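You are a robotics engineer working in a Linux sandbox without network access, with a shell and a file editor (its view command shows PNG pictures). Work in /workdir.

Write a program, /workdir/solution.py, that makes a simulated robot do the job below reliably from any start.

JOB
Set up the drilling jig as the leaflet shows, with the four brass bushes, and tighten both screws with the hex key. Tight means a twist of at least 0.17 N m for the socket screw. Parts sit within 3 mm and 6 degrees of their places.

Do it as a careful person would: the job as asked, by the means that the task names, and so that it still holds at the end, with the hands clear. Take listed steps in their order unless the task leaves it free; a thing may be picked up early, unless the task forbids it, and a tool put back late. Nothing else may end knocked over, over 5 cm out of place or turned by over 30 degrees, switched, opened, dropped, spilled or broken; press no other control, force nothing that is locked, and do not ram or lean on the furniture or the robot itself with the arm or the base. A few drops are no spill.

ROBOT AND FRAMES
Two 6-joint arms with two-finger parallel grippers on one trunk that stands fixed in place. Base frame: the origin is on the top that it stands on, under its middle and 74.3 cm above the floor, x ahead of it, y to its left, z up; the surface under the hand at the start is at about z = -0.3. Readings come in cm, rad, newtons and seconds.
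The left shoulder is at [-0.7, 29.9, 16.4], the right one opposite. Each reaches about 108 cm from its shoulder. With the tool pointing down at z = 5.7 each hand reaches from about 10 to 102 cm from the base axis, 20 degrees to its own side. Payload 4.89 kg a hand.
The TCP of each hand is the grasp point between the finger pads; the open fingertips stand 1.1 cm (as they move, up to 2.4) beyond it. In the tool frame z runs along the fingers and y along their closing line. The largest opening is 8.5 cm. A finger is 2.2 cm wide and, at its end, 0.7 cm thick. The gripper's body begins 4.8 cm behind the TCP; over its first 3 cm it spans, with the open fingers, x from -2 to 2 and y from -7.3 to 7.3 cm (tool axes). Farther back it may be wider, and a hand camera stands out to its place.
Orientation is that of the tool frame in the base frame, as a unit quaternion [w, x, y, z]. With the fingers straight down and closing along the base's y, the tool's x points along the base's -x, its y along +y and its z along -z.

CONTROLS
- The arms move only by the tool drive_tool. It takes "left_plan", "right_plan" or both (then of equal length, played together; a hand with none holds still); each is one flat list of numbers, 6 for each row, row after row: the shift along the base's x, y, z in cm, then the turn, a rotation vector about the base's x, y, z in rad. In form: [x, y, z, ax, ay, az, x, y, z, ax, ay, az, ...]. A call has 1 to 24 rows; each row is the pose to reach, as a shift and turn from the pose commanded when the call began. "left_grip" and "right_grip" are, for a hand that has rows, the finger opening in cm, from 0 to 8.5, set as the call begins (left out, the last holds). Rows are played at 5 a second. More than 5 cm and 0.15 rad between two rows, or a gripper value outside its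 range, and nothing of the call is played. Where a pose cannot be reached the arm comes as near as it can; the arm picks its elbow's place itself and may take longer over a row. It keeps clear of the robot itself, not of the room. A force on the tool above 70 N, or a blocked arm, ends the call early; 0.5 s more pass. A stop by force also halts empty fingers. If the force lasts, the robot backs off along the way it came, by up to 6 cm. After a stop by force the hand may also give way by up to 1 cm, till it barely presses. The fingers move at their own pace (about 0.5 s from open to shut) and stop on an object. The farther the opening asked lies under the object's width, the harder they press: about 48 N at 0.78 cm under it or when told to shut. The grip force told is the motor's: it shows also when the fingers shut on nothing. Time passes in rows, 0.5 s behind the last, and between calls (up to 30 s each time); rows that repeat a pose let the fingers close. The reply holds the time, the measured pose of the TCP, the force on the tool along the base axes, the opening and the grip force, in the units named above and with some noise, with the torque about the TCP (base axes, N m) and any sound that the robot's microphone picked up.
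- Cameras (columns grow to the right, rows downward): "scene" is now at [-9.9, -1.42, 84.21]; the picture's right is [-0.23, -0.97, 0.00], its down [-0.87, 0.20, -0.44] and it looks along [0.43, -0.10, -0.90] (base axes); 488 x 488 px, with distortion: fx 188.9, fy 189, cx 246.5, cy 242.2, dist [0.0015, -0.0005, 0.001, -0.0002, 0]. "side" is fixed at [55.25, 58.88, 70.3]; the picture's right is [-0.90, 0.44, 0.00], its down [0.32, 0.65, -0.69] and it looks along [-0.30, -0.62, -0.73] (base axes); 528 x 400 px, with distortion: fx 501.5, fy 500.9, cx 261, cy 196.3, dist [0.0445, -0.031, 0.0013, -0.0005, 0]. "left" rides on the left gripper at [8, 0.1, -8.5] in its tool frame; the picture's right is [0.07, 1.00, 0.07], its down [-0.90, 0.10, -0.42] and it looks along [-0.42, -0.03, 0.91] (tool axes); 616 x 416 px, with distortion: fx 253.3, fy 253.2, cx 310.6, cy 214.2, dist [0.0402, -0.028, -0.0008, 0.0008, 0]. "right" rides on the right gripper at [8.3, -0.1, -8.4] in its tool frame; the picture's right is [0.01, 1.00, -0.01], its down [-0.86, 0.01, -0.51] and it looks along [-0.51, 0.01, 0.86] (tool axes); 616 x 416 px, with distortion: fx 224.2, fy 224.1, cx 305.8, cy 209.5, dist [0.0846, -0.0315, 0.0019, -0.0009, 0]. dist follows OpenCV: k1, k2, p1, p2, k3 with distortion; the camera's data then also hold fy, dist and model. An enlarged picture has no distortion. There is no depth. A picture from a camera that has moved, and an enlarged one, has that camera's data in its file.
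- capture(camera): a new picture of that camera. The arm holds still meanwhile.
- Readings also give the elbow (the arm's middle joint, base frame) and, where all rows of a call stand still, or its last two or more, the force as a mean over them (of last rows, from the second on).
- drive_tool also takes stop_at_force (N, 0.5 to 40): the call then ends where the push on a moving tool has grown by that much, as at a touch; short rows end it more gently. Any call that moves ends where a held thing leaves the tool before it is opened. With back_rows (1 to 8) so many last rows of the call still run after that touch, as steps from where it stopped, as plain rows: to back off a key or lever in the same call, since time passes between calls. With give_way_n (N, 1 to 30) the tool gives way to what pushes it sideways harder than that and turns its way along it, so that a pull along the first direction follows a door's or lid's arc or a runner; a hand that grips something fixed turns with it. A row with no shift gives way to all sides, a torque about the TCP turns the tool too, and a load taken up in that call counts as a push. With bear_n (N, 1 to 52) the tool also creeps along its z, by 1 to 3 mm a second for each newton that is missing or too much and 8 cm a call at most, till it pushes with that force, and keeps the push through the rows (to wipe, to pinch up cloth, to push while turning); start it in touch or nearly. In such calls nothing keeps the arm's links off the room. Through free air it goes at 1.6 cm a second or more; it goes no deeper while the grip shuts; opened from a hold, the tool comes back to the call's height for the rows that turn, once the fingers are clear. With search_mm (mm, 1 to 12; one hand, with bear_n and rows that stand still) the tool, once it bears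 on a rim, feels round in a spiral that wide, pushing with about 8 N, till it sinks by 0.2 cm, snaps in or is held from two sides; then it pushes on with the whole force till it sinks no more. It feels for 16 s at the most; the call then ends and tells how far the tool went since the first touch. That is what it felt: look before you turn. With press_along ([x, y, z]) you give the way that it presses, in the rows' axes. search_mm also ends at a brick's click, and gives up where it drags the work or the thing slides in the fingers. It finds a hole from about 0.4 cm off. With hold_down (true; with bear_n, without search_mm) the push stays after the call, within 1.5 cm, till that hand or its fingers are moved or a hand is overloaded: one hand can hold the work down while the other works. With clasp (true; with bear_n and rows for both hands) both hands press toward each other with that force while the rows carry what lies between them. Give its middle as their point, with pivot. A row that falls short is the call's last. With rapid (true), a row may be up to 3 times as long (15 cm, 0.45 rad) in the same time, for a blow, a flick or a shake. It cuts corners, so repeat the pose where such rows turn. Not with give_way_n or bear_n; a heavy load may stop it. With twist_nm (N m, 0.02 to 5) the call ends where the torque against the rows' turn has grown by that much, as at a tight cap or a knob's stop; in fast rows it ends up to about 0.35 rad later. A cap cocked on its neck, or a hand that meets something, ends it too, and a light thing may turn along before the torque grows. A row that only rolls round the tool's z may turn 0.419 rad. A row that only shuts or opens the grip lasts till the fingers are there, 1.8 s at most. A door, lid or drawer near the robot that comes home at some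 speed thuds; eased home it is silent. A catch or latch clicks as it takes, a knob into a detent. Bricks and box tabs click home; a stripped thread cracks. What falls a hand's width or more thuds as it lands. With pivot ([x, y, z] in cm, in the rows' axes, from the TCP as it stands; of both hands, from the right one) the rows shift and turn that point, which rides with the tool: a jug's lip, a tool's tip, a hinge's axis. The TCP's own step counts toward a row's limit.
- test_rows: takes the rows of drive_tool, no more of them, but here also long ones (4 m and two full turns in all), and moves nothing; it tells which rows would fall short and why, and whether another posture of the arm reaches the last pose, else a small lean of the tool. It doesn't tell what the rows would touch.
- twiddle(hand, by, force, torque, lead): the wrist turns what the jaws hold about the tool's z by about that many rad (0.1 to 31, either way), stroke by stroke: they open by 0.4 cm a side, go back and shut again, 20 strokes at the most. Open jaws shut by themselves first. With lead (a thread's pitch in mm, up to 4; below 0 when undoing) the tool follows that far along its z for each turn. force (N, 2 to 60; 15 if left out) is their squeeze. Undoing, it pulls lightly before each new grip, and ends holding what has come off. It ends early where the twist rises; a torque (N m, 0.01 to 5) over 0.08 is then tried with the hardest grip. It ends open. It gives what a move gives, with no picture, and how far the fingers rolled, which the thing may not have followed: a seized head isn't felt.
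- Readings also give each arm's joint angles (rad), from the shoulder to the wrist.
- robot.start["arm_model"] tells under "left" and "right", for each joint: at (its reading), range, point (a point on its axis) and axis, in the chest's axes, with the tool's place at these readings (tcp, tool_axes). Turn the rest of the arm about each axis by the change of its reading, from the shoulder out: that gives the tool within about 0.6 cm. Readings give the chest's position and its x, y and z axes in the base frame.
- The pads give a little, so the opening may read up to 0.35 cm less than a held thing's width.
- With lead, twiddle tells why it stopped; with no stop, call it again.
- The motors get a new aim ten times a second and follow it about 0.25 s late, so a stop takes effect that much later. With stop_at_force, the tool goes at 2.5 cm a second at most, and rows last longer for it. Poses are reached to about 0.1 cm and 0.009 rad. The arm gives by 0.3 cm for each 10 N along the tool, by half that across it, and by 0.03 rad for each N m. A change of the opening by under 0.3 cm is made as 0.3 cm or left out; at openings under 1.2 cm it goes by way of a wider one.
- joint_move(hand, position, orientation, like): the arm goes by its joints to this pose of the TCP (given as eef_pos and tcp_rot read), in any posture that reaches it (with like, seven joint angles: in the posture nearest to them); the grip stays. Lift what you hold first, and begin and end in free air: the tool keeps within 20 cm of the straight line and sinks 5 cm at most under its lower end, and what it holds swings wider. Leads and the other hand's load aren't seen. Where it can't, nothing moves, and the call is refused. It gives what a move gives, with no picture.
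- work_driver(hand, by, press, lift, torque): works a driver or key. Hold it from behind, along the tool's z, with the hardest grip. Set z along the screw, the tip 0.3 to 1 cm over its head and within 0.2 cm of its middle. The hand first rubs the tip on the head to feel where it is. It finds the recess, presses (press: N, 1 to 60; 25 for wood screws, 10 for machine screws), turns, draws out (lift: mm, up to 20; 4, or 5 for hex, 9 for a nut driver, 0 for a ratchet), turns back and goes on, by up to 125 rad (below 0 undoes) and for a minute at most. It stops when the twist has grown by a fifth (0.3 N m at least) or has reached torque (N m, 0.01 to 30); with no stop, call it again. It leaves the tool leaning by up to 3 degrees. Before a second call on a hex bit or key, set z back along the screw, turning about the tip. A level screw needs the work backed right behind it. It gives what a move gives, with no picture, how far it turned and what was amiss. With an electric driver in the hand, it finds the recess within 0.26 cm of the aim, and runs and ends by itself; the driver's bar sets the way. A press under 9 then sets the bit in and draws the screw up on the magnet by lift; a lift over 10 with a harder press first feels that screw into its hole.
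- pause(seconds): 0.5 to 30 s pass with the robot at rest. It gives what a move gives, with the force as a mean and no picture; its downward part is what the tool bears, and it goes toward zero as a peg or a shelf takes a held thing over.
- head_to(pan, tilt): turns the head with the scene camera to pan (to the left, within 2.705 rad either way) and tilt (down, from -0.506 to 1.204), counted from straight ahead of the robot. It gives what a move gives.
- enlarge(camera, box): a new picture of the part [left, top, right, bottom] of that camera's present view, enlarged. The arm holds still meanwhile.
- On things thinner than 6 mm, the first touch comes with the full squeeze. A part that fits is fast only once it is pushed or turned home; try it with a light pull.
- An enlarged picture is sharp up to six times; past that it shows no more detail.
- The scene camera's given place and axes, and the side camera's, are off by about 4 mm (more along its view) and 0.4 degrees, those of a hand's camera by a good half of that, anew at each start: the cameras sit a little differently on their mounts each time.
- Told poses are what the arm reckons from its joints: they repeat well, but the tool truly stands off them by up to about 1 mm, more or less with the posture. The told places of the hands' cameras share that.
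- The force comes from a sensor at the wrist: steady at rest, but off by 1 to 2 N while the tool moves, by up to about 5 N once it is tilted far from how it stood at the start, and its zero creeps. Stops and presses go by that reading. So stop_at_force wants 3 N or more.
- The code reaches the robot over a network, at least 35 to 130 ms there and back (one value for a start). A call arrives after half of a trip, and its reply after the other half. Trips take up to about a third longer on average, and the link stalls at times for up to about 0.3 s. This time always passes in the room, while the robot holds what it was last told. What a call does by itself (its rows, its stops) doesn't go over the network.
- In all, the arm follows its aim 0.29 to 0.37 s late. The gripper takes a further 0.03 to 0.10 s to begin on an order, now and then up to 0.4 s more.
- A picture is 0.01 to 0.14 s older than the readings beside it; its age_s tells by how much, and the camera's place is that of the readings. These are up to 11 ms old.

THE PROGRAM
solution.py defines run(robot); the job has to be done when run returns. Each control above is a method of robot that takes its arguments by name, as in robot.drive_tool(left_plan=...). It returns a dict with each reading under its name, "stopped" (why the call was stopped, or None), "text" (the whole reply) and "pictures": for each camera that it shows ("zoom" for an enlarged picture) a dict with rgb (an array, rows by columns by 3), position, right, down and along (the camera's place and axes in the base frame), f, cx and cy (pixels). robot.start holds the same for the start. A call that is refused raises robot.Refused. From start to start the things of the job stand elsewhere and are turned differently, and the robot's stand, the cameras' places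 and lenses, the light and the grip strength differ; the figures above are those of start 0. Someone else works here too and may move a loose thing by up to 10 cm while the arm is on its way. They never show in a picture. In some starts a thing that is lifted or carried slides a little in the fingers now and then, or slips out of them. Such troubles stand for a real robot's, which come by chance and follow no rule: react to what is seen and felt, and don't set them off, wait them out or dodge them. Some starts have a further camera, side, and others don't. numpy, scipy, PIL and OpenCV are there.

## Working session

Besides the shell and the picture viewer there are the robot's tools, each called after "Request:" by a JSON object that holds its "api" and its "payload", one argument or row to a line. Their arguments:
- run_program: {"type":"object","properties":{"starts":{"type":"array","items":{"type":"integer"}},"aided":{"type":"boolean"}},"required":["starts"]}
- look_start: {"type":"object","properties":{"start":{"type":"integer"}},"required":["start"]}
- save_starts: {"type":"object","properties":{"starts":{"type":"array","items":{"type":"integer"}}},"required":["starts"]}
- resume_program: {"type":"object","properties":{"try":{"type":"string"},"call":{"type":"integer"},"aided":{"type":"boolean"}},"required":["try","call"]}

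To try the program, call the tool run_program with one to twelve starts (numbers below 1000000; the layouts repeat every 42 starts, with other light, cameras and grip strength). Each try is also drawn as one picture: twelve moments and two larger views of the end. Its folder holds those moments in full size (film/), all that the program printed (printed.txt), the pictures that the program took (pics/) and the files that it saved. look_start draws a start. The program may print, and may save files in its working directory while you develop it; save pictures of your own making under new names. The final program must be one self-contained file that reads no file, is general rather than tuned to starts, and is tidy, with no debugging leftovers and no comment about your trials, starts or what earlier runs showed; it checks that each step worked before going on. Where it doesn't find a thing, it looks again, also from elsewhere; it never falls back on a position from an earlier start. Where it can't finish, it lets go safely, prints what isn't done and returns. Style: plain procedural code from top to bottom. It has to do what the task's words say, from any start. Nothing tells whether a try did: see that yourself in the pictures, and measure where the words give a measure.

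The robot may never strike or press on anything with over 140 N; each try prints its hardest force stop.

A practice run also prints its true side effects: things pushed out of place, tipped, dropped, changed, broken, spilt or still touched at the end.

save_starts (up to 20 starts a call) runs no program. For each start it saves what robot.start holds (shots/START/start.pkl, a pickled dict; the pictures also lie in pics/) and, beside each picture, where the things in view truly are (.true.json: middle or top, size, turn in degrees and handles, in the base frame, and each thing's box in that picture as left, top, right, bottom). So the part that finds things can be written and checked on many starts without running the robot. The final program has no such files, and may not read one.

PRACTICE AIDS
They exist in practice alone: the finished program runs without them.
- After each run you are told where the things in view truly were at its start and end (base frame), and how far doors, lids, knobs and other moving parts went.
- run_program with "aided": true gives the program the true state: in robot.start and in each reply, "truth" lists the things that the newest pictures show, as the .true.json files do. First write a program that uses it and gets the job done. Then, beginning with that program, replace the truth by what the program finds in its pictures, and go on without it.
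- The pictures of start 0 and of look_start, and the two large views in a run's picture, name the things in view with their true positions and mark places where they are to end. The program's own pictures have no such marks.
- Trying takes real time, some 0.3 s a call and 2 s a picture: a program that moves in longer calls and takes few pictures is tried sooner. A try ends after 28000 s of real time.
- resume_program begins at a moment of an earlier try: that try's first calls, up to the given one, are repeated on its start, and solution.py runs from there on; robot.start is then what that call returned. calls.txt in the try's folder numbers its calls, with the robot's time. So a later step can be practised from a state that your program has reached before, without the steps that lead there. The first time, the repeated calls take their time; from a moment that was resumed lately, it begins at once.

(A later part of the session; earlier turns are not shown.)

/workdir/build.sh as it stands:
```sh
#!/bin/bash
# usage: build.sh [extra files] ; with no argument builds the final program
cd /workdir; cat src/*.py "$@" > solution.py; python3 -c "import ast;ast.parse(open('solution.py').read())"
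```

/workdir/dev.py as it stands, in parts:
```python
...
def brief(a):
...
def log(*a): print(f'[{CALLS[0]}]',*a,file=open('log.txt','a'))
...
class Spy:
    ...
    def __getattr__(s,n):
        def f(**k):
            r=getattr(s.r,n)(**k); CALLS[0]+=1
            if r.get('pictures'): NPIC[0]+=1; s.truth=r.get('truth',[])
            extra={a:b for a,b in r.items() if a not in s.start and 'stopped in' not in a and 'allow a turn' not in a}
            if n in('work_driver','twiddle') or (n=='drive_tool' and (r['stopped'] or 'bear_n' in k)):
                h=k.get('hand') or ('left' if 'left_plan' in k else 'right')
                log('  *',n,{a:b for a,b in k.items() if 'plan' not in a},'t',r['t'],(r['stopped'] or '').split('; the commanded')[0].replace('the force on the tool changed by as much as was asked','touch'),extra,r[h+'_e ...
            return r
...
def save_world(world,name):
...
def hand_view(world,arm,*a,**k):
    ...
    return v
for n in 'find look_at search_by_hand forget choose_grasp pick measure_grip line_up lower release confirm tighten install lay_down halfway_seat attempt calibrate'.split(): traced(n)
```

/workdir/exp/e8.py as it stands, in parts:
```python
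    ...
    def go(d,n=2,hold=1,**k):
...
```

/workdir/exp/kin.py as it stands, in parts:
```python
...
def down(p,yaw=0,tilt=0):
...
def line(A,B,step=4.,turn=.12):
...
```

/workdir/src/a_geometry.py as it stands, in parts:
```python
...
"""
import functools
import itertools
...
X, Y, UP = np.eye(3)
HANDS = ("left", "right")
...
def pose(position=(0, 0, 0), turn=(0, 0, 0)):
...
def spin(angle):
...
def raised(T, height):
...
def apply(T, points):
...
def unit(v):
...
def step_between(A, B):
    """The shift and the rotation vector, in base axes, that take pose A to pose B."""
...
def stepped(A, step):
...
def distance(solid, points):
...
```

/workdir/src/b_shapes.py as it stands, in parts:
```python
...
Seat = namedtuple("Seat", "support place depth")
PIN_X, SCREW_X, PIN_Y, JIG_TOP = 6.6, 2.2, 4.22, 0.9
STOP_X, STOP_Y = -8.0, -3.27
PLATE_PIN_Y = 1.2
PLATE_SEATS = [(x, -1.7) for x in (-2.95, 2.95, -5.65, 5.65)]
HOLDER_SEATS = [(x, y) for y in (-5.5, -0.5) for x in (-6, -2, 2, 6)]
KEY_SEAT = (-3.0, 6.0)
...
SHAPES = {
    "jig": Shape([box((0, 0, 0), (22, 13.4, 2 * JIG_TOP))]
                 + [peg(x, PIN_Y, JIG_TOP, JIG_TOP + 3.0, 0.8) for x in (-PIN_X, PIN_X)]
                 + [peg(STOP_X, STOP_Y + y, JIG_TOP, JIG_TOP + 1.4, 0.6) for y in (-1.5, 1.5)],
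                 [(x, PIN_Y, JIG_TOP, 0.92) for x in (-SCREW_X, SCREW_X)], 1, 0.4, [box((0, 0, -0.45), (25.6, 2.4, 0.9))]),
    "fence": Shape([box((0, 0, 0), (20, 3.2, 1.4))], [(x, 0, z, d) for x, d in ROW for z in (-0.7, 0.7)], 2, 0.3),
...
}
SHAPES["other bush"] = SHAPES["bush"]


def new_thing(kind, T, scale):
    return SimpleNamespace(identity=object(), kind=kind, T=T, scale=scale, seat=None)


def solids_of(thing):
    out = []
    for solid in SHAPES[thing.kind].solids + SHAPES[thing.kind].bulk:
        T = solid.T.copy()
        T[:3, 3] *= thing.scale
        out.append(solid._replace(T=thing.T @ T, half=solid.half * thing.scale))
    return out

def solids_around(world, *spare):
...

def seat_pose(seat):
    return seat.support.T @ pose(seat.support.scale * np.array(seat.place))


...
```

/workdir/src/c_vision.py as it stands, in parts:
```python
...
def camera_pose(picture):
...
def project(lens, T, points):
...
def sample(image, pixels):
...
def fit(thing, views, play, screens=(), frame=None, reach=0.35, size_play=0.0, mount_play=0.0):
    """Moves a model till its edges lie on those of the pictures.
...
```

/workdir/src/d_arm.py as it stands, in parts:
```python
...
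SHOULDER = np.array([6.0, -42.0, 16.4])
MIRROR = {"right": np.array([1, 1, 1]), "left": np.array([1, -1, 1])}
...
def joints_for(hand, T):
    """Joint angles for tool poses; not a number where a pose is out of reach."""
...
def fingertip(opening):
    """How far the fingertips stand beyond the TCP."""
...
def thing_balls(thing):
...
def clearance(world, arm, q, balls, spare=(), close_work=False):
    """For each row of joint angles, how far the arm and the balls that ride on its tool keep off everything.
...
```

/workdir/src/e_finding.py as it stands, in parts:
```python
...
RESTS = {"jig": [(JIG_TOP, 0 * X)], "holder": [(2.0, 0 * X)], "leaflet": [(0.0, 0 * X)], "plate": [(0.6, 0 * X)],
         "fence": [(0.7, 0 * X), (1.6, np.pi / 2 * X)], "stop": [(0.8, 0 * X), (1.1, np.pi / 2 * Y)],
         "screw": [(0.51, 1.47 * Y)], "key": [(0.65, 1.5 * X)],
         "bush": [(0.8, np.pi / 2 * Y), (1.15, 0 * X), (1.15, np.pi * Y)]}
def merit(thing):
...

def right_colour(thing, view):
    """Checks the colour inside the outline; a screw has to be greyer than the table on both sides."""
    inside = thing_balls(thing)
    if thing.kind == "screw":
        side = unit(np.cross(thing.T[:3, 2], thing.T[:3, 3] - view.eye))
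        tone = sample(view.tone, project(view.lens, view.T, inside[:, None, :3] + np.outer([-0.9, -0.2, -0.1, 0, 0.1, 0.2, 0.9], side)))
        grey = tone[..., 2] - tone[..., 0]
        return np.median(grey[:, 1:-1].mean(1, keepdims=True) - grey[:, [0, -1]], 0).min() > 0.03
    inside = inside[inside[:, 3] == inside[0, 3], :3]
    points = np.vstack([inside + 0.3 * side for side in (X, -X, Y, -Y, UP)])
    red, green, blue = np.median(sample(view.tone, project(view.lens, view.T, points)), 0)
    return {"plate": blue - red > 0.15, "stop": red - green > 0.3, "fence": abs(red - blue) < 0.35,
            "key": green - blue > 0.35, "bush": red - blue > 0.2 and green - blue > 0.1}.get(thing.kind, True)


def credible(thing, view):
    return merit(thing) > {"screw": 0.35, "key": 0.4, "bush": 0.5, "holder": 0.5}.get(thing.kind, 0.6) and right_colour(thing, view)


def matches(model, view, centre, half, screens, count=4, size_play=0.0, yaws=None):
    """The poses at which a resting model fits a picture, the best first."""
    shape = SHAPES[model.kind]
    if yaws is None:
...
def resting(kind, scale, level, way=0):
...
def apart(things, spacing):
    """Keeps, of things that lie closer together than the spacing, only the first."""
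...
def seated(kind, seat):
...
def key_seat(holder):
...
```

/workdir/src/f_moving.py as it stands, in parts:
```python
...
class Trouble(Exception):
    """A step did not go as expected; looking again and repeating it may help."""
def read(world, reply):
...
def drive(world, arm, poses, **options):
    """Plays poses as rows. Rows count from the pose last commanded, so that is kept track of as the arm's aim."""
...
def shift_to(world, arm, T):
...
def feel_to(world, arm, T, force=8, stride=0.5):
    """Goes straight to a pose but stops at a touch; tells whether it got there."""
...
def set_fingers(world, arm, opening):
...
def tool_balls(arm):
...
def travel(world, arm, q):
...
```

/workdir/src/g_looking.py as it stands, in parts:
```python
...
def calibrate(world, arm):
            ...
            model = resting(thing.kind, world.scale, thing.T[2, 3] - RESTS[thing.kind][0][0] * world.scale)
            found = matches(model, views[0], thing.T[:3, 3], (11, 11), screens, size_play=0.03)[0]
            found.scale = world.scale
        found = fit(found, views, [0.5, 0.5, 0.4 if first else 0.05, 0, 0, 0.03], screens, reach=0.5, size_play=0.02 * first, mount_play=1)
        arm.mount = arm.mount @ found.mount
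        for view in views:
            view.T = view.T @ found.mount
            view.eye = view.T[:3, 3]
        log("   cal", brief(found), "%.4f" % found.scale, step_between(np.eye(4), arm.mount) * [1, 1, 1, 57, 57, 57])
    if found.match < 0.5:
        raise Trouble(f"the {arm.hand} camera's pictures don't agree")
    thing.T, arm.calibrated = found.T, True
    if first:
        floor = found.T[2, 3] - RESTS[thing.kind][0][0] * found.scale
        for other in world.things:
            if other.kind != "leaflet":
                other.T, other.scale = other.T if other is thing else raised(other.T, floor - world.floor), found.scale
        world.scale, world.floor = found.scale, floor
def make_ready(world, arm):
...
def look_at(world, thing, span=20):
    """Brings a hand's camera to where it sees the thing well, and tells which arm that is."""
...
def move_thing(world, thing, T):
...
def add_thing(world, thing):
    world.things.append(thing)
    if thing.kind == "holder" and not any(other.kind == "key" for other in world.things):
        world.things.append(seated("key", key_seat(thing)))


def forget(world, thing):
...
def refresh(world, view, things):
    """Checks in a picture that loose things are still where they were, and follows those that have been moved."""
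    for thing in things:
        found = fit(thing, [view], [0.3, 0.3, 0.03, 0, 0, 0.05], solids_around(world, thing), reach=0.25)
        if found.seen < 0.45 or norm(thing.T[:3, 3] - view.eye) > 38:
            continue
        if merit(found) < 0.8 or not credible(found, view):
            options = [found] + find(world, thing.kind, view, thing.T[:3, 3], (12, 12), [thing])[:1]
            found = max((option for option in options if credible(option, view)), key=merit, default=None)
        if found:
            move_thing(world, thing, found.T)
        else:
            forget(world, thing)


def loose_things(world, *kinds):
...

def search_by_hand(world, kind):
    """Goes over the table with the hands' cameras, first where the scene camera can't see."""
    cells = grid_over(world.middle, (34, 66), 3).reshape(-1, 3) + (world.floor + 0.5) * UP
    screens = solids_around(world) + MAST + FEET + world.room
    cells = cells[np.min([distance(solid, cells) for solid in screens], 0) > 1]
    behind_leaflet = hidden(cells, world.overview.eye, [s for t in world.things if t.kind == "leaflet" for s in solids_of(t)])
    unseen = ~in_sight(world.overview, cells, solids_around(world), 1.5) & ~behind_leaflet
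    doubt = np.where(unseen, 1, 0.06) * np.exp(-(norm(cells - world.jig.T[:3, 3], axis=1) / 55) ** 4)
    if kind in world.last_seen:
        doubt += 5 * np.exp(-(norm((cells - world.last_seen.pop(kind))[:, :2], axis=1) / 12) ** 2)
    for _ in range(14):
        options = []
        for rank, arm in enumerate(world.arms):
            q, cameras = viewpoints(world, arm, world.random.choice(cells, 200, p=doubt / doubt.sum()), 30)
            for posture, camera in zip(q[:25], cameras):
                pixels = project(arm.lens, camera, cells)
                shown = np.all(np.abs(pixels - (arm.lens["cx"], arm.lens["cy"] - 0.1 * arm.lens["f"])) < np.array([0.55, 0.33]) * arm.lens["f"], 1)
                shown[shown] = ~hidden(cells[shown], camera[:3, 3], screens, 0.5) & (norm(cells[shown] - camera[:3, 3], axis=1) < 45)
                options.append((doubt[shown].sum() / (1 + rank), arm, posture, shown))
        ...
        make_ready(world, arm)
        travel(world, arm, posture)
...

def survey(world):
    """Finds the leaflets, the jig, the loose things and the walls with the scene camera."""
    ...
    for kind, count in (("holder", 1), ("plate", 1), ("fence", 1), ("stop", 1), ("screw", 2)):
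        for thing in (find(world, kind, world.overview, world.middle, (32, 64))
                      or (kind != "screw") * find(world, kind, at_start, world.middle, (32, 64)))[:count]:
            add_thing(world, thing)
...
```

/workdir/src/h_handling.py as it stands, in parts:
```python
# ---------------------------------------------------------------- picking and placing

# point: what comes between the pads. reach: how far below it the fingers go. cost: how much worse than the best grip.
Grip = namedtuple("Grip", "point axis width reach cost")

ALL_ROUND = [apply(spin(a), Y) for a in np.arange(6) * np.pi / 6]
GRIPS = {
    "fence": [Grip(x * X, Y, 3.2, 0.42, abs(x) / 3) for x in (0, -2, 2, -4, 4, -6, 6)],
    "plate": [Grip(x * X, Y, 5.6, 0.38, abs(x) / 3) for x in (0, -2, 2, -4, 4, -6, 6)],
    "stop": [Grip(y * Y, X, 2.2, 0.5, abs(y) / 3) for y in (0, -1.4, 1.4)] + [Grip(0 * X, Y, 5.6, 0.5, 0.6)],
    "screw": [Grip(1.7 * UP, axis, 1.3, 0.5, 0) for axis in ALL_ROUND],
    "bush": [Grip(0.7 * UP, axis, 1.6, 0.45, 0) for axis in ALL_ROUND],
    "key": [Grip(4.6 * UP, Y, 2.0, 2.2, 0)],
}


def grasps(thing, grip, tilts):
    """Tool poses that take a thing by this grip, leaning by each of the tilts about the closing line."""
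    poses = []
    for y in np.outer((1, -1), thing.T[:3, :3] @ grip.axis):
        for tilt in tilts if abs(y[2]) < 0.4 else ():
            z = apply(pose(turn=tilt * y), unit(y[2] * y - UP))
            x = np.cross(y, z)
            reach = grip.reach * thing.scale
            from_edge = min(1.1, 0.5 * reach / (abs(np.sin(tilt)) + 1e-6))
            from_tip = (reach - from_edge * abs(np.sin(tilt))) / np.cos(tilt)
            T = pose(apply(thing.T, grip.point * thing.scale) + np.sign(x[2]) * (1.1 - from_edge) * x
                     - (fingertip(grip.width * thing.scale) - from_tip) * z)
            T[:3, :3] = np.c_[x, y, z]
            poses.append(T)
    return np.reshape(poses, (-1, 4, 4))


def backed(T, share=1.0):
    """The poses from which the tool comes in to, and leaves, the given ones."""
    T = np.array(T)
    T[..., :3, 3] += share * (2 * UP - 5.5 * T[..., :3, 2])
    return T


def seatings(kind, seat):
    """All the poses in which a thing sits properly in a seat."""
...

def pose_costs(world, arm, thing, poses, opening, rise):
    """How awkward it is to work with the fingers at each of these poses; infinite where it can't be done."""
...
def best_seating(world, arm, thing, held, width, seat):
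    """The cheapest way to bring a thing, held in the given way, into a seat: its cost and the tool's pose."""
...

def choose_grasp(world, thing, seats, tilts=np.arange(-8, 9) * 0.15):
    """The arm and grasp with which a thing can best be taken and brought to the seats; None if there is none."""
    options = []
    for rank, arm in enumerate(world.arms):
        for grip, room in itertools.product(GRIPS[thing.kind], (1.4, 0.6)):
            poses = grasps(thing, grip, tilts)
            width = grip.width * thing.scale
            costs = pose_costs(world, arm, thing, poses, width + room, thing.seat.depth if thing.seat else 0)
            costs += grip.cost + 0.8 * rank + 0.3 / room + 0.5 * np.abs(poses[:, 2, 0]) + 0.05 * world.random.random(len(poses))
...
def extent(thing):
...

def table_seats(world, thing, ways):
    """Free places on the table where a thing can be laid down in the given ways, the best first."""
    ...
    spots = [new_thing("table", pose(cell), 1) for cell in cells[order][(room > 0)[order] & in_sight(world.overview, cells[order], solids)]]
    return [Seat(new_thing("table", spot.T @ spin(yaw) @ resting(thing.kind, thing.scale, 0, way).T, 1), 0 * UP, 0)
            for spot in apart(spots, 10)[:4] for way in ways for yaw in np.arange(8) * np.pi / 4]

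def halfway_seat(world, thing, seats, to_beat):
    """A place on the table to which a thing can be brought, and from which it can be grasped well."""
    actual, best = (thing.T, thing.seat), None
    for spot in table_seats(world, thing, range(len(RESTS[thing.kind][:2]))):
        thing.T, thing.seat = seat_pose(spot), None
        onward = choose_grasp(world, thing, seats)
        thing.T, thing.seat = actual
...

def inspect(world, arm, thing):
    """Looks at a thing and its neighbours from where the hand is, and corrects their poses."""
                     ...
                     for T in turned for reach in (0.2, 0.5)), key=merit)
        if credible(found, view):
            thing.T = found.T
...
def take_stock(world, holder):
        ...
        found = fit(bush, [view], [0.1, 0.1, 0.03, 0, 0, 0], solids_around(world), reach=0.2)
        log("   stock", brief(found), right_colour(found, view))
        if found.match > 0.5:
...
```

```bash
cd /workdir && python3 - <<'EOF'
def sub(p,*pairs):
    s=open(p).read()
    for a,b in pairs:
        assert s.count(a)==1,(p,a,s.count(a))
        s=s.replace(a,b)
    open(p,'w').write(s)
def between(p,a,b,new):
    s=open(p).read(); i=s.index(a); j=s.index(b,i) if b else len(s); open(p,'w').write(s[:i]+new+s[j:])
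import inspect as I
open('ed.py','w').write('''def sub(p,*pairs):
    p=[f for f in __import__('glob').glob('/workdir/src/'+p+'*')+['/workdir/'+p]][0]
    s=open(p).read()
    for a,b in zip(pairs[::2],pairs[1::2]):
        assert s.count(a)==1,(p,a,s.count(a))
        s=s.replace(a,b)
    open(p,'w').write(s)
def redef(name,new):
    import glob,re
    for p in glob.glob('/workdir/src/*.py'):
        s=open(p).read(); m=re.search(r'^def '+name+r'\\(.*?(\\n\\n\\n|\\Z)',s,re.S|re.M)
        if m: open(p,'w').write(s[:m.start()]+(new.strip('\\n')+('\\n\\n\\n' if m.group(1) else '\\n') if new else '')+s[m.end():]); return
    raise KeyError(name)
''')
EOF
python3 - <<'EOF'
import sys; sys.path.insert(0,'/workdir')
from ed import *
sub('b_','''SHAPES["other bush"] = SHAPES["bush"]
''','''SHAPES["other bush"] = SHAPES["bush"]

# For a kind of thing and a kind of support: the places, and their depth.
SEATS = {
    ("fence", "jig"): ([(0, PIN_Y, JIG_TOP + 0.7)], 3.0),
    ("stop", "jig"): ([(STOP_X, STOP_Y, JIG_TOP + 0.8)], 1.4),
    ("plate", "jig"): ([(0, PIN_Y - PLATE_PIN_Y, JIG_TOP + 2.0)], 1.6),
    ("screw", "plate"): ([(x, PLATE_PIN_Y, -0.3) for x in (-SCREW_X, SCREW_X)], 3.0),
    ("bush", "plate"): ([(x, y, 0.65) for x, y in PLATE_SEATS], 1.1),
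    ("bush", "holder"): ([(x, y, 2.05) for x, y in HOLDER_SEATS], 1.1),
    ("key", "holder"): ([(*KEY_SEAT, 4.0)], 3.6),
    ("key", "screw"): ([(0, 0, 7.4)], 0.4),
}
''','''def seat_pose(seat):''','''def seats_on(support, kind):
    places, depth = SEATS.get((kind, support.kind), ([], 0))
    return [Seat(support, place, depth) for place in places]


def occupant(world, seat):
    return next((thing for thing in world.things if thing.seat == seat), None)


def seat_pose(seat):''')
redef('key_seat','')
redef('right_colour','''
def right_colour(thing, view):
    """Checks the colour inside the outline; a loose screw has to be greyer than the table on both sides."""
    inside = thing_balls(thing)
    if thing.kind == "screw" and not thing.seat:
        side = unit(np.cross(thing.T[:3, 2], thing.T[:3, 3] - view.eye))
        tone = sample(view.tone, project(view.lens, view.T, inside[:, None, :3] + np.outer([-0.9, -0.2, -0.1, 0, 0.1, 0.2, 0.9], side)))
        grey = tone[..., 2] - tone[..., 0]
        return np.median(grey[:, 1:-1].mean(1, keepdims=True) - grey[:, [0, -1]], 0).min() > 0.03
    inside = inside[inside[:, 3] == inside[0, 3], :3]
    points = np.vstack([inside + 0.55 * side for side in (X, -X, Y, -Y)])
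    red, green, blue = np.median(sample(view.tone, project(view.lens, view.T, points)), 0)
    if thing.kind == "bush": log("    colour", np.array([red - blue, green - blue, red - np.median(view.tone[..., 0])]))
    return {"plate": blue - red > 0.15, "stop": red - green > 0.3, "fence": abs(red - blue) < 0.35,
            "key": green - blue > 0.35, "bush": red - blue > 0.3 and green - blue > 0.2}.get(thing.kind, True)


def ridges(screw, view):
    """How strongly the picture shows a thread where the model has its tip."""
    lines = apply(screw.T, np.outer(np.arange(-1.9, -1.45, 0.02) * screw.scale, UP))[:, None] + np.outer([-0.15, 0, 0.15], np.cross(screw.T[:3, 2], UP))
    return np.abs(np.diff(sample(view.tone, project(view.lens, view.T, lines)), axis=0)).mean()
''')
redef('find','''
def fit_freely(thing, view, screens):
    """Fits a thing that may lean on something."""
    for reach in (0.9, 0.4):
        thing = fit(thing, [view], [0.5, 0.5, 0.8, 0.15, 0.15, 0.1], screens, reach=reach)
    return thing


def find_on_table(world, kind, view, centre, half, spare=()):
    """Things of this kind that lie on the table as usual within the given part of a picture, the likeliest first."""
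    count = (8 if kind in ("holder", "screw") else 4) * (2 if max(half) > 30 else 1)
    found = matches(resting(kind, world.scale, world.floor), view, centre, half, solids_around(world, *spare), count)
    found = [thing for thing in found if credible(thing, view)]
    if kind == "holder":
        found.sort(key=lambda holder: not right_colour(seated("key", *seats_on(holder, "key")), view))
    return apart(found, 2.5)


def find_in_seat(world, kind, view, seat, spare=()):
    play = [0.12, 0.12, 0.08, 0, 0, 0 if kind in ("screw", "bush") else 0.2 if kind == "key" else 0.01]
    found = fit(seated(kind, seat), [view], play, solids_around(world, *spare), reach=0.25)
    found.seat = seat
    return found


def find(world, kind, view, centre, half, spare=()):
    """The likeliest thing of this kind in part of a picture, however it lies and on whatever; None if there is none."""
    found = find_on_table(world, kind, view, centre, half, spare)[:1]
    if kind != "holder" and not (found and merit(found[0]) > (0.5 if kind == "screw" else 0.8)):
        screens = solids_around(world, *spare)
        near = [t for t in world.things if t.kind in ("jig", "holder", "plate") and t not in spare and norm(t.T[:3, 3] - centre) < max(half) + 14]
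        tops = [(world.floor, centre, half)] + [(t.T[2, 3] + solids_of(t)[0].half[2], t.T[:3, 3], (11, 11)) for t in near]
        for (level, middle, size), way in itertools.product(tops, range(len(RESTS[kind]))):
            guesses = matches(resting(kind, world.scale, level, way), view, middle, size, screens)
            feet = np.array([(*guess.T[:2, 3], level) for guess in guesses])
            borne = (level == world.floor) | (np.abs(np.min([distance(solid, feet) for solid in screens], 0)) < 0.2)
            found += list(itertools.compress(guesses, borne))
            if kind not in ("screw", "bush"):
                found += [thing for thing in (fit_freely(guess, view, screens) for guess in guesses[:2]) if merit(thing) > merit(guesses[0]) + 0.1]
        found += [find_in_seat(world, kind, view, seat, spare) for t in near for seat in seats_on(t, kind) if not occupant(world, seat)]
    return max((thing for thing in found if credible(thing, view)), key=lambda thing: merit(thing) + 0.15 * bool(thing.seat), default=None)
''')
sub('g_','seated("key", key_seat(thing))','seated("key", *seats_on(thing, "key"))',
'''            options = [found] + find(world, thing.kind, view, thing.T[:3, 3], (12, 12), [thing])[:1]
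            found = max((option for option in options if credible(option, view)), key=merit, default=None)
''','''            options = [found, find(world, thing.kind, view, thing.T[:3, 3], (12, 12), [thing])]
            found = max((option for option in options if option and credible(option, view)), key=merit, default=None)
''','''        if found:
            return found[0]
''','''        if found:
            return found
''','''(find(world, kind, world.overview''','''(find_on_table(world, kind, world.overview''','''* find(world, kind, at_start''','''* find_on_table(world, kind, at_start''',
'''        log("   cal", brief(found), "%.4f" % found.scale, step_between(np.eye(4), arm.mount) * [1, 1, 1, 57, 57, 57])
    if found''','''    log("   cal", brief(found), "%.4f" % found.scale, step_between(np.eye(4), arm.mount) * [1, 1, 1, 57, 57, 57])
    if found''')
s=open('/workdir/src/h_handling.py').read()
i=s.index('def inspect(')
open('/workdir/src/h_grasps.py','w').write(s[:i].replace('picking and placing','planning grasps'))
import os; os.remove('/workdir/src/h_handling.py')
sub('h_','''    "key": [Grip(4.6 * UP, Y, 2.0, 2.2, 0)],''','''    "key": [Grip(4.6 * UP, Y, 2.0, 2.2, 0), Grip(4.6 * UP, X, 7.2, 0.7, 1)],''',
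'''def choose_grasp(world, thing, seats, tilts=np.arange(-8, 9) * 0.15):''','''def choose_grasp(world, thing, seats):''',
'''    options = []
    for rank, arm in enumerate(world.arms):
        for grip, room in itertools.product(GRIPS[thing.kind], (1.4, 0.6)):
            poses = grasps(thing, grip, tilts)
            width = grip.width * thing.scale
''','''    driving = seats[0].support.kind == "screw"
    options = []
    for rank, arm in enumerate(world.arms):
        for grip, room in itertools.product(GRIPS[thing.kind][:1 if driving else None], (1.4, 0.6)):
            poses = grasps(thing, grip, [0] if driving else np.arange(-8, 9) * 0.15, thing.T[:3, 2] if driving else UP)
            width = grip.width * thing.scale
            room = min(room, 8.5 - width)
''','def grasps(thing, grip, tilts):','def grasps(thing, grip, tilts, up):','''leaning by each of the tilts about the closing line."""''','''leaning from up by each of the tilts about the closing line."""''',
'unit(y[2] * y - UP)','unit((y @ up) * y - up)', "0 * UP, 0)\n","(0, 0, 0), 0)\n",
'''    for spot in table_seats(world, thing, range(len(RESTS[thing.kind][:2]))):
        thing.T, thing.seat = seat_pose(spot), None
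''','''    stands = [seat for other in world.things if other.kind == "holder" for seat in seats_on(other, thing.kind) if not occupant(world, seat)]
    for spot in stands + table_seats(world, thing, [0]):
        thing.T, thing.seat = seat_pose(spot), spot
''','"""A place on the table to which','"""A place to which')
open('/workdir/src/i_handling.py','w').write('''# ---------------------------------------------------------------- picking and placing

def inspect(world, arm, thing):
    """Looks at a thing and its neighbours from where the hand is, and corrects their poses."""
    refresh(world, hand_view(world, arm), [other for other in loose_things(world) if norm(other.T[:3, 3] - thing.T[:3, 3]) < 20])
    if thing in world.things:
        view, screens = hand_view(world, arm, thing.T[:3, 3], extent(thing) + 1), solids_around(world, thing)
        if thing.kind == "screw":
            reverse = new_thing("screw", stepped(thing.T, np.r_[0 * UP, np.pi * UP]), thing.scale)
            log("    ridges", ridges(thing, view), ridges(reverse, view))
            thing.T = max((thing, reverse), key=lambda screw: ridges(screw, view)).T
        play = [0.3, 0.3, 0.05, 0, 0, 0 if thing.kind == "bush" and thing.seat else 0.1]
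        found = max((fit(thing, [view], play, screens, reach=reach) for reach in (0.2, 0.5)), key=merit)
        if thing.kind not in ("screw", "bush"):
            leaning = fit_freely(found, view, screens)
            found = leaning if merit(leaning) > merit(found) + 0.1 else found
        log("    inspect", brief(found))
        if credible(found, view):
            thing.T = found.T
            return
        forget(world, thing)
    raise Trouble(f"the {thing.kind} is not where it was seen")


def measure_grip(world, arm, view=None):
    """Sees how the thing lies in the fingers."""
    thing = arm.held
    if arm.opening < 0.3:
        raise Trouble(f"the {thing.kind} is not in the fingers")
    view = view or hand_view(world, arm, thing.T[:3, 3], extent(thing))
    frame = arm.T @ pose((fingertip(arm.opening) - 0.5) * UP)
    best = None
    for slide, turn in itertools.product((0, 0.35, 0.7, -0.35), (0, 0.12, -0.12, 0.25, -0.25)):
        guess = new_thing(thing.kind, raised(frame @ pose(turn=turn * Y) @ inv(frame) @ thing.T, -slide), thing.scale)
        found = fit(guess, [view], [0.1, 0.05, 0.1, 0.01, 0.05, 0.01], solids_around(world, thing), frame, reach=0.25)
        if not best or found.match > best.match + 0.04:
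            best = found
        if best.match > (0.6 if thing.kind in ("screw", "key") else 0.75):
            break
    if best.match < 0.3:
        raise Trouble(f"the {thing.kind} lies badly in the fingers")
    thing.T, arm.grip = best.T, inv(arm.T) @ best.T
    return best


def pick(world, thing, seats):
    """Takes a thing so that it can be brought to the seats, and tells which arm holds it."""
    for _ in range(4):
        plan = choose_grasp(world, thing, seats)
        if not plan:
            raise Trouble(f"there is no way to grasp the {thing.kind}")
        arm = plan.arm
        make_ready(world, arm)
        set_fingers(world, arm, plan.opening)
        travel(world, arm, joints_for(arm.hand, backed(thing.T @ inv(plan.held)))[0])
        inspect(world, arm, thing)
        tool = thing.T @ inv(plan.held)
        off = step_between(arm.T, backed(tool))
        if norm(off[:3]) < 2 and norm(off[3:]) < 0.3 and pose_costs(world, arm, thing, tool[None], plan.opening, 0)[0] < plan.cost + 0.5:
            break
    else:
        raise Trouble(f"the {thing.kind} does not lie still")
    shift_to(world, arm, backed(tool, 0.45))
    arrived = feel_to(world, arm, tool, 6, 0.3)
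    if norm(arm.T[:3, 3] - tool[:3, 3]) > 0.35:
        raise Trouble(f"the fingers met something beside the {thing.kind}")
    if arrived and thing.kind == "screw":
        feel_to(world, arm, raised(tool, -0.35), 4, 0.08)
        log("    deeper", arm.T[2, 3] - tool[2, 3])
    set_fingers(world, arm, 0)
    if abs(arm.opening - plan.width + 0.1) > 0.3:
        set_fingers(world, arm, plan.opening)
        raise Trouble(f"the fingers missed the {thing.kind}")
    rise = thing.seat.depth if thing.seat else 0
    arm.held, arm.grip, thing.seat = thing, inv(arm.T) @ thing.T, None
    if not feel_to(world, arm, raised(arm.aim, rise + 4), 40):
        raise Trouble(f"the {thing.kind} did not come up")
    measure_grip(world, arm)
    return arm


def aligned(thing, seat):
    """The pose in the seat that is nearest to how a thing is turned now."""
    poses = seatings(thing.kind, seat)
    T = poses[np.argmax((poses[:, :3, :3] * thing.T[:3, :3]).sum((1, 2)))]
    return T @ spin(step_between(T, thing.T)[5]) if len(poses) > 4 else T


def carry_to(world, arm, seat):
    """Brings the held thing well above a seat, and gives the tool's pose for setting it in."""
    cost, tool = best_seating(world, arm, arm.held, arm.grip, arm.opening, seat)
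    if np.isinf(cost):
        raise Trouble(f"the {arm.held.kind} can't be brought to its place as it is held")
    if norm(step_between(arm.T, tool)[[0, 1, 3, 4, 5]]) > 0.6:
        travel(world, arm, joints_for(arm.hand, raised(tool, seat.depth + 4))[0])
    return tool


def line_up(world, arm, seat):
    """Brings the held thing just above a seat, seeing both in one picture."""
    thing, support = arm.held, seat.support
    carry_to(world, arm, seat)
    measure_grip(world, arm)
    for gap in (1.5, 0.4, 0.4, 0.4):
        shift_to(world, arm, raised(aligned(thing, seat), seat.depth + gap) @ inv(arm.grip))
        view = hand_view(world, arm, seat_pose(seat)[:3, 3] + (seat.depth - 5 * (thing.kind == "key")) * UP, 3 if thing.kind == "key" else extent(thing) + 1)
        measure_grip(world, arm, view)
        found = fit(support, [view], [0.15, 0.15, 0.08, 0, 0, 0.01], solids_around(world, support), reach=0.3)
        if found.match < 0.4:
            raise Trouble(f"the {support.kind} is not where it was seen")
        move_thing(world, support, found.T)
        off = step_between(thing.T, aligned(thing, seat))
        log("   off", off * [1, 1, 1, 57, 57, 57], brief(found))
        if gap < 1 and norm(off[:2]) < 0.12 and norm(off[3:]) < 0.025:
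            break
    shift_to(world, arm, raised(aligned(thing, seat), seat.depth + 0.3) @ inv(arm.grip))


def lower(world, arm, seat):
    """Slides the held thing down into its seat, feeling for the way in where it catches; tells whether it is down."""
    thing, bottom = arm.held, seat_pose(seat)[2, 3]
    feel_to(world, arm, raised(aligned(thing, seat), -0.4) @ inv(arm.grip), 6, 0.2)
    for _ in range(3):
        gap = thing.T[2, 3] - bottom
        log("   gap", gap)
        if gap < 0.2:
            break
        drive(world, arm, [arm.aim] * 5, bear_n=12, search_mm=3, press_along=[0, 0, -1])
        feel_to(world, arm, raised(arm.T, min(bottom - 0.4 - thing.T[2, 3], 0)), 10, 0.2)
        if thing.T[2, 3] - bottom > gap - 0.15:
            break
    log("   gap end", thing.T[2, 3] - bottom)
    return thing.T[2, 3] - bottom < 0.3


def release(world, arm):
    arm.held = None
    set_fingers(world, arm, arm.opening + 0.65)
    shift_to(world, arm, backed(arm.T))


def confirm(world, arm, thing, seat):
    """Looks whether a thing sits in its seat."""
    found = find_in_seat(world, thing.kind, hand_view(world, arm, seat_pose(seat)[:3, 3], extent(thing) + 2), seat, [thing])
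    off = step_between(seat_pose(seat), found.T)
    log("   confirm", brief(found), off)
    if not credible(found, hand_view(world, arm)) or abs(off[2]) > 0.25:
        forget(world, thing)
        raise Trouble(f"the {thing.kind} is not seen in its place")
    thing.T, thing.seat = found.T, seat


def put(world, arm, seat):
    """Sets the held thing into a seat or down on the table, and lets go."""
    thing = arm.held
    if seat.support.kind == "table":
        feel_to(world, arm, raised(carry_to(world, arm, seat), -0.3), 5, 0.25)
        return release(world, arm)
    for _ in range(3):
        line_up(world, arm, letting_go(thing, seat))
        if lower(world, arm, letting_go(thing, seat)):
            release(world, arm)
            return confirm(world, arm, thing, seat)
        feel_to(world, arm, raised(arm.T, seat_pose(seat)[2, 3] + seat.depth + 3 - thing.T[2, 3]), 40)
    raise Trouble(f"the {thing.kind} does not go in")


def fetch(world, thing, seats):
    """Picks a thing up; if it lies awkwardly, it is first put somewhere better."""
    seats = [letting_go(thing, seat) for seat in seats]
    plan = choose_grasp(world, thing, seats)
    if not plan or plan.total > 4 + len(seats):
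        inspect(world, look_at(world, thing), thing)
        plan = choose_grasp(world, thing, seats)
    if not plan or plan.total > 4 + len(seats):
        spot = halfway_seat(world, thing, seats, plan.total - 1.5 if plan else np.inf)
        if spot:
            put(world, pick(world, thing, [spot]), spot)
    return pick(world, thing, seats)


''')
sub('h_','''def pose_costs(''','''def letting_go(thing, seat):
    """Where the fingers let go: they would meet the plate before a screw is down, so it slides the last of the way."""
    early = 1.3 * (thing.kind == "screw")
    return Seat(seat.support, tuple(seat.place + early * UP), seat.depth - early)


def pose_costs(''')
open('/workdir/src/z_run.py','w').write('''# ---------------------------------------------------------------- the job

def take_stock(world, holder):
    """Sees what the holder's seats have in them, and tells the brass bushes from the others."""
    arm = look_at(world, holder, 24)
    refresh(world, hand_view(world, arm), [holder])
    if holder not in world.things:
        raise Trouble("the holder is not where it was seen")
    view = hand_view(world, arm, holder.T[:3, 3] + 2 * UP, 11)
    refresh(world, view, [holder])
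    for kind in ("key", "bush"):
        for seat in seats_on(holder, kind):
            found = find_in_seat(world, kind, view, seat)
            log("   stock", brief(found))
            if not occupant(world, seat) and merit(found) > 0.45 and (kind == "bush" or right_colour(found, view)):
                found.kind = kind if right_colour(found, view) else "other bush"
                world.things.append(found)


def spare_things(world, kind):
    return [thing for thing in world.things if thing.kind == kind and (not thing.seat or thing.seat.support.kind == "holder")]


def locate(world, kind):
    """A thing of this kind that has not been built in yet, or else the one that a search turns up."""
    if kind in world.last_seen:
        with contextlib.suppress(Trouble):
            return add_thing(world, search_by_hand(world, kind, 5))
    for _ in range(2 * (kind in ("bush", "key"))):
        if not spare_things(world, kind):
            take_stock(world, locate(world, "holder"))
    known = spare_things(world, kind)
    return min(known, key=lambda thing: bool(thing.seat)) if known else add_thing(world, search_by_hand(world, kind, 14))


def free_hand(world):
    """Leaves the working hand empty and in free air; what it still holds goes back to its stand or on the table."""
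    arm = world.arms[0]
    drive(world, arm, [arm.T])
    if arm.held and arm.opening < 0.3:
        forget(world, arm.held)
        arm.held = None
    if clearance(world, arm, arm.q[None], tool_balls(arm))[0] < 1.5:
        feel_to(world, arm, raised(arm.T, 5) if arm.held else backed(arm.T), 25)
    if arm.held:
        spots = free_stands(world, arm.held) + table_seats(world, arm.held, range(len(RESTS[arm.held.kind])))
        put(world, arm, next((s for s in spots if best_seating(world, arm, arm.held, arm.grip, arm.opening, s)[0] < 5), spots[0]))


def persist(world, step, *arguments):
    """Repeats a step of the job till it works."""
    for attempt in range(8):
        try:
            if attempt:
                free_hand(world)
            return step(world, *arguments)
        except (Trouble, world.robot.Refused) as trouble:
            last = str(trouble)
            log("TROUBLE", last)
    raise Trouble(last)


def install(world, kind, seat):
    while not occupant(world, seat):
        thing = locate(world, kind)
        if thing in spare_things(world, kind):
            put(world, fetch(world, thing, [seat]), seat)
    return occupant(world, seat)


def new_world(robot):
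    arms = [SimpleNamespace(hand=hand, lens=robot.start["pictures"][hand], mount=np.eye(4), calibrated=False, held=None) for hand in HANDS]
    world = SimpleNamespace(robot=robot, arms=arms, things=[], room=[], floor=-0.4, scale=1.0, last_seen={}, random=np.random.default_rng(0))
    read(world, robot.start)
    for arm in arms:
        arm.aim, arm.camera = arm.T, inv(arm.T) @ camera_pose(arm.lens)
    return world
''')
sub('a_','import functools','import contextlib\nimport functools')
sub('g_','def search_by_hand(world, kind):','def search_by_hand(world, kind, looks):','for _ in range(14):','for _ in range(looks):',
'''        world.things.append(seated("key", *seats_on(thing, "key")))
''','''        world.things.append(seated("key", *seats_on(thing, "key")))
    return thing
''')
sub('h_','''    stands = [seat for other in world.things if other.kind == "holder" for seat in seats_on(other, thing.kind) if not occupant(world, seat)]
    for spot in stands + ''','''    for spot in free_stands(world, thing) + ''','''def table_seats(''','''def free_stands(world, thing):
    return [seat for holder in loose_things(world, "holder") for seat in seats_on(holder, thing.kind) if not occupant(world, seat)]


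def table_seats(''')
sub('i_','''    found = find_in_seat(world, thing.kind, hand_view(world, arm, seat_pose(seat)[:3, 3], extent(thing) + 2), seat, [thing])
''','''    view = hand_view(world, arm, seat_pose(seat)[:3, 3], extent(thing) + 2)
    found = find_in_seat(world, thing.kind, view, seat, [thing])
''','credible(found, hand_view(world, arm))','credible(found, view)')
sub('dev.py',"'find look_at search_by_hand forget choose_grasp pick measure_grip line_up lower release confirm tighten install lay_down halfway_seat attempt calibrate'","'find look_at search_by_hand forget pick measure_grip put tighten install halfway_seat free_hand'",
"for n in 'find","""_cg=choose_grasp
def choose_grasp(*a):
    r=_cg(*a)
    if traceback.extract_stack()[-2].name=='pick': log('  grasp',brief(a[1]),brief(r))
    return r
for n in 'find""","and 'allow a turn' not in a}","and 'allow a turn' not in a and 'mean force' not in a}")
EOF
cat > exp/e7.py <<'EOF'
def run(robot):
    robot=Spy(robot); w=new_world(robot); survey(w); log('scale',w.scale,brief(w.jig))
    w.arms.sort(key=lambda arm: abs(norm(w.jig.T[:3,3]-SHOULDER*MIRROR[arm.hand])-50))
    make_ready(w,w.arms[0]); log('scale %.4f floor %.3f'%(w.scale,w.floor),brief(w.jig))
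    persist(w,locate,'bush')
    for kind in ('fence','stop','plate'): plate=persist(w,install,kind,*seats_on(w.jig,kind))
    save_world(w,f'w{CALLS[0]}')
    screws=[persist(w,install,'screw',s) for s in seats_on(plate,'screw')]
    save_world(w,f'w{CALLS[0]}')
    seats=[seats_on(s,'key')[0] for s in screws]
    arm=fetch(w,locate(w,'key'),seats)
    for seat in seats:
        line_up(w,arm,seat)
        save_world(w,f'w{CALLS[0]}'); log('tip in tool',apply(arm.grip,-5.6*w.scale*UP),arm.q)
        for k in range(3):
            r=read(w,robot.work_driver(hand=arm.hand,by=40,press=10,lift=5,torque=0.3)); arm.aim=arm.T
            hand_view(w,arm,seat.support.T[:3,3]+2*UP,3)
            if r['stopped']: break
        shift_to(w,arm,raised(arm.T,4))
    put(w,arm,free_stands(w,arm.held)[0])
    save_world(w,f'w{CALLS[0]}')
    for s in seats_on(plate,'bush'): persist(w,install,'bush',s)
EOF
./build.sh dev.py exp/e7.py
```

```text
(no output)
```

Request:
{"api": "run_program", "payload": {
  "starts": [0,1,3],
  "aided": true
}}

```text
start 0: the program crashed; ended at 233 s after 180 calls; force stops 0; side effects: jig screw0 is still touched; picture: runs/023_start0/film.png
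truly, at the start (base frame, cm): jig fence middle [24.1, 11.6, 0.4], turned -176.0 degrees; side stop middle [18.5, -8.2, 0.5], turned -136.0 degrees; bush plate middle [44.1, 23.1, 0.3], turned -39.0 degrees; brass bush middle [21.9, -27.9, 3.8], turned -165.0 degrees; brass bush middle [21.8, -31.8, 3.8], turned -159.0 degrees; brass bush middle [21.8, -35.8, 3.8], turned -128.0 degrees; brass bush middle [21.7, -39.8, 3.8], turned 151.0 degrees; socket screw middle [24.4, -51.4, 0.2], turned -113.0 degrees; socket screw middle [10.4, -21.5, 0.2], turned -173.0 degrees; leaflet middle [54.2, -19.0, 12.4], turned -81.0 degrees; hex key middle [33.2, -31.0, 5.7], turned -91.0 degrees; black bush middle [26.8, -31.9, 3.8], turned -91.0 degrees; bush holder middle [27.2, -33.9, 1.7], turned -91.0 degrees; black bush middle [26.8, -27.9, 3.8], turned -91.0 degrees
truly, at the end (base frame, cm): jig fence middle [33.6, -10.0, 2.2], turned -93.0 degrees; side stop middle [26.6, -1.7, 2.3], turned -93.0 degrees; bush plate middle [32.4, -10.0, 3.5], turned -93.0 degrees; brass bush middle [21.9, -27.9, 3.8], turned -165.0 degrees; brass bush middle [21.8, -31.8, 3.8], turned -159.0 degrees; brass bush middle [21.8, -35.8, 3.8], turned -128.0 degrees; brass bush middle [21.7, -39.8, 3.8], turned 151.0 degrees; socket screw middle [24.4, -51.4, 4.2], turned -113.0 degrees; socket screw middle [10.4, -21.5, 0.2], turned -173.0 degrees; bush holder middle [27.2, -33.9, 1.7], turned -91.0 degrees; black bush middle [26.8, -31.9, 3.8], turned -91.0 degrees; hex key middle [33.2, -31.0, 5.7], turned -91.0 degrees; black bush middle [26.8, -27.9, 3.8], turned -91.0 degrees; leaflet middle [54.2, -19.0, 12.4], turned -81.0 degrees
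Traceback (most recent call last):
  File "solution.py", line 1478, in run
    screws=[persist(w,install,'screw',s) for s in seats_on(plate,'screw')]
            ~~~~~~~^^^^^^^^^^^^^^^^^^^^^
  File "solution.py", line 1392, in persist
    raise Trouble(last)
<run_path>.Trouble: the screw can't be brought to its place as it is held

start 1: the program crashed; ended at 334 s after 207 calls; force stops 0; side effects: none; picture: runs/023_start1/film.png
truly, at the start (base frame, cm): jig fence middle [13.5, 24.7, 0.1], turned 143.0 degrees; side stop middle [28.2, 21.1, 0.2], turned 18.0 degrees; bush plate middle [48.9, 36.3, 0.0], turned -1.0 degrees; brass bush middle [12.4, -15.5, 3.4], turned -160.0 degrees; brass bush middle [14.8, -18.5, 3.4], turned 14.0 degrees; brass bush middle [17.2, -21.5, 3.4], turned -75.0 degrees; brass bush middle [19.6, -24.5, 3.4], turned -145.0 degrees; socket screw middle [22.7, 12.0, -0.1], turned 26.0 degrees; socket screw middle [20.9, -36.0, -0.1], turned -108.0 degrees; leaflet middle [55.3, -0.5, 12.4], turned -107.0 degrees; hex key middle [22.8, -10.8, 5.2], turned -51.0 degrees
truly, at the end (base frame, cm): jig fence middle [35.1, 3.1, 1.9], turned 84.0 degrees; side stop middle [28.6, 11.4, 2.0], turned 85.0 degrees; bush plate middle [33.3, 5.4, 3.3], turned -95.0 degrees; brass bush middle [12.4, -15.5, 3.4], turned -160.0 degrees; brass bush middle [14.8, -18.5, 3.4], turned 14.0 degrees; brass bush middle [17.2, -21.5, 3.4], turned -75.0 degrees; brass bush middle [19.6, -24.5, 3.4], turned -145.0 degrees; socket screw middle [22.7, 12.0, -0.1], turned 26.0 degrees; socket screw middle [20.9, -36.0, -0.1], turned -108.0 degrees; hex key middle [22.8, -10.8, 5.2], turned -51.0 degrees; black bush middle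 [16.1, -12.5, 3.4], turned -51.0 degrees; black bush middle [18.5, -15.5, 3.4], turned -51.0 degrees; leaflet middle [55.3, -0.5, 12.4], turned -107.0 degrees; bush holder middle [20.1, -16.7, 1.4], turned -51.0 degrees
Traceback (most recent call last):
  File "solution.py", line 1476, in run
    for kind in ('fence','stop','plate'): plate=persist(w,install,kind,*seats_on(w.jig,kind))
                                                ~~~~~~~^^^^^^^^^^^^^^^^^^^^^^^^^^^^^^^^^^^^^^
  File "solution.py", line 1392, in persist
    raise Trouble(last)
<run_path>.Trouble: there is no way to grasp the plate

start 3: the program crashed; ended at 406 s after 309 calls; force stops 0; side effects: jig screw1 is still touched; picture: runs/023_start3/film.png
truly, at the start (base frame, cm): jig fence middle [41.3, 51.0, 0.4], turned 19.0 degrees; side stop middle [41.1, 43.4, 0.5], turned 137.0 degrees; bush plate middle [13.4, 25.0, 0.3], turned 108.0 degrees; brass bush middle [29.8, -14.6, 4.0], turned -19.0 degrees; brass bush middle [29.1, -18.9, 4.0], turned 76.0 degrees; brass bush middle [28.5, -23.2, 4.0], turned 25.0 degrees; brass bush middle [27.9, -27.4, 4.0], turned -132.0 degrees; socket screw middle [47.0, 4.2, 0.2], turned -152.0 degrees; socket screw middle [16.4, -17.7, 0.2], turned -28.0 degrees; hex key middle [41.6, -19.6, 6.2], turned -98.0 degrees; black bush middle [35.1, -15.4, 4.0], turned -98.0 degrees; black bush middle [34.5, -19.7, 4.0], turned -98.0 degrees; leaflet middle [60.9, 6.9, 12.6], turned -85.0 degrees; bush holder middle [34.7, -21.9, 1.8], turned -98.0 degrees
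truly, at the end (base frame, cm): jig fence middle [37.1, 9.0, 2.4], turned -86.0 degrees; side stop middle [28.3, 17.1, 2.5], turned 94.0 degrees; bush plate middle [35.7, 9.0, 3.8], turned -87.0 degrees; brass bush middle [29.8, -14.6, 4.0], turned -19.0 degrees; brass bush middle [29.1, -18.9, 4.0], turned 76.0 degrees; brass bush middle [28.5, -23.2, 4.0], turned 25.0 degrees; brass bush middle [27.9, -27.4, 4.0], turned -132.0 degrees; socket screw middle [47.0, 4.2, 0.2], turned -152.0 degrees; socket screw middle [16.4, -17.6, 4.0], turned 42.0 degrees; black bush middle [34.5, -19.7, 4.0], turned -98.0 degrees; black bush middle [35.1, -15.4, 4.0], turned -98.0 degrees; bush holder middle [34.7, -21.9, 1.8], turned -98.0 degrees; hex key middle [41.6, -19.6, 6.2], turned -98.0 degrees
Traceback (most recent call last):
  File "solution.py", line 1478, in run
    screws=[persist(w,install,'screw',s) for s in seats_on(plate,'screw')]
            ~~~~~~~^^^^^^^^^^^^^^^^^^^^^
  File "solution.py", line 1392, in persist
    raise Trouble(last)
<run_path>.Trouble: the screw can't be brought to its place as it is held
```

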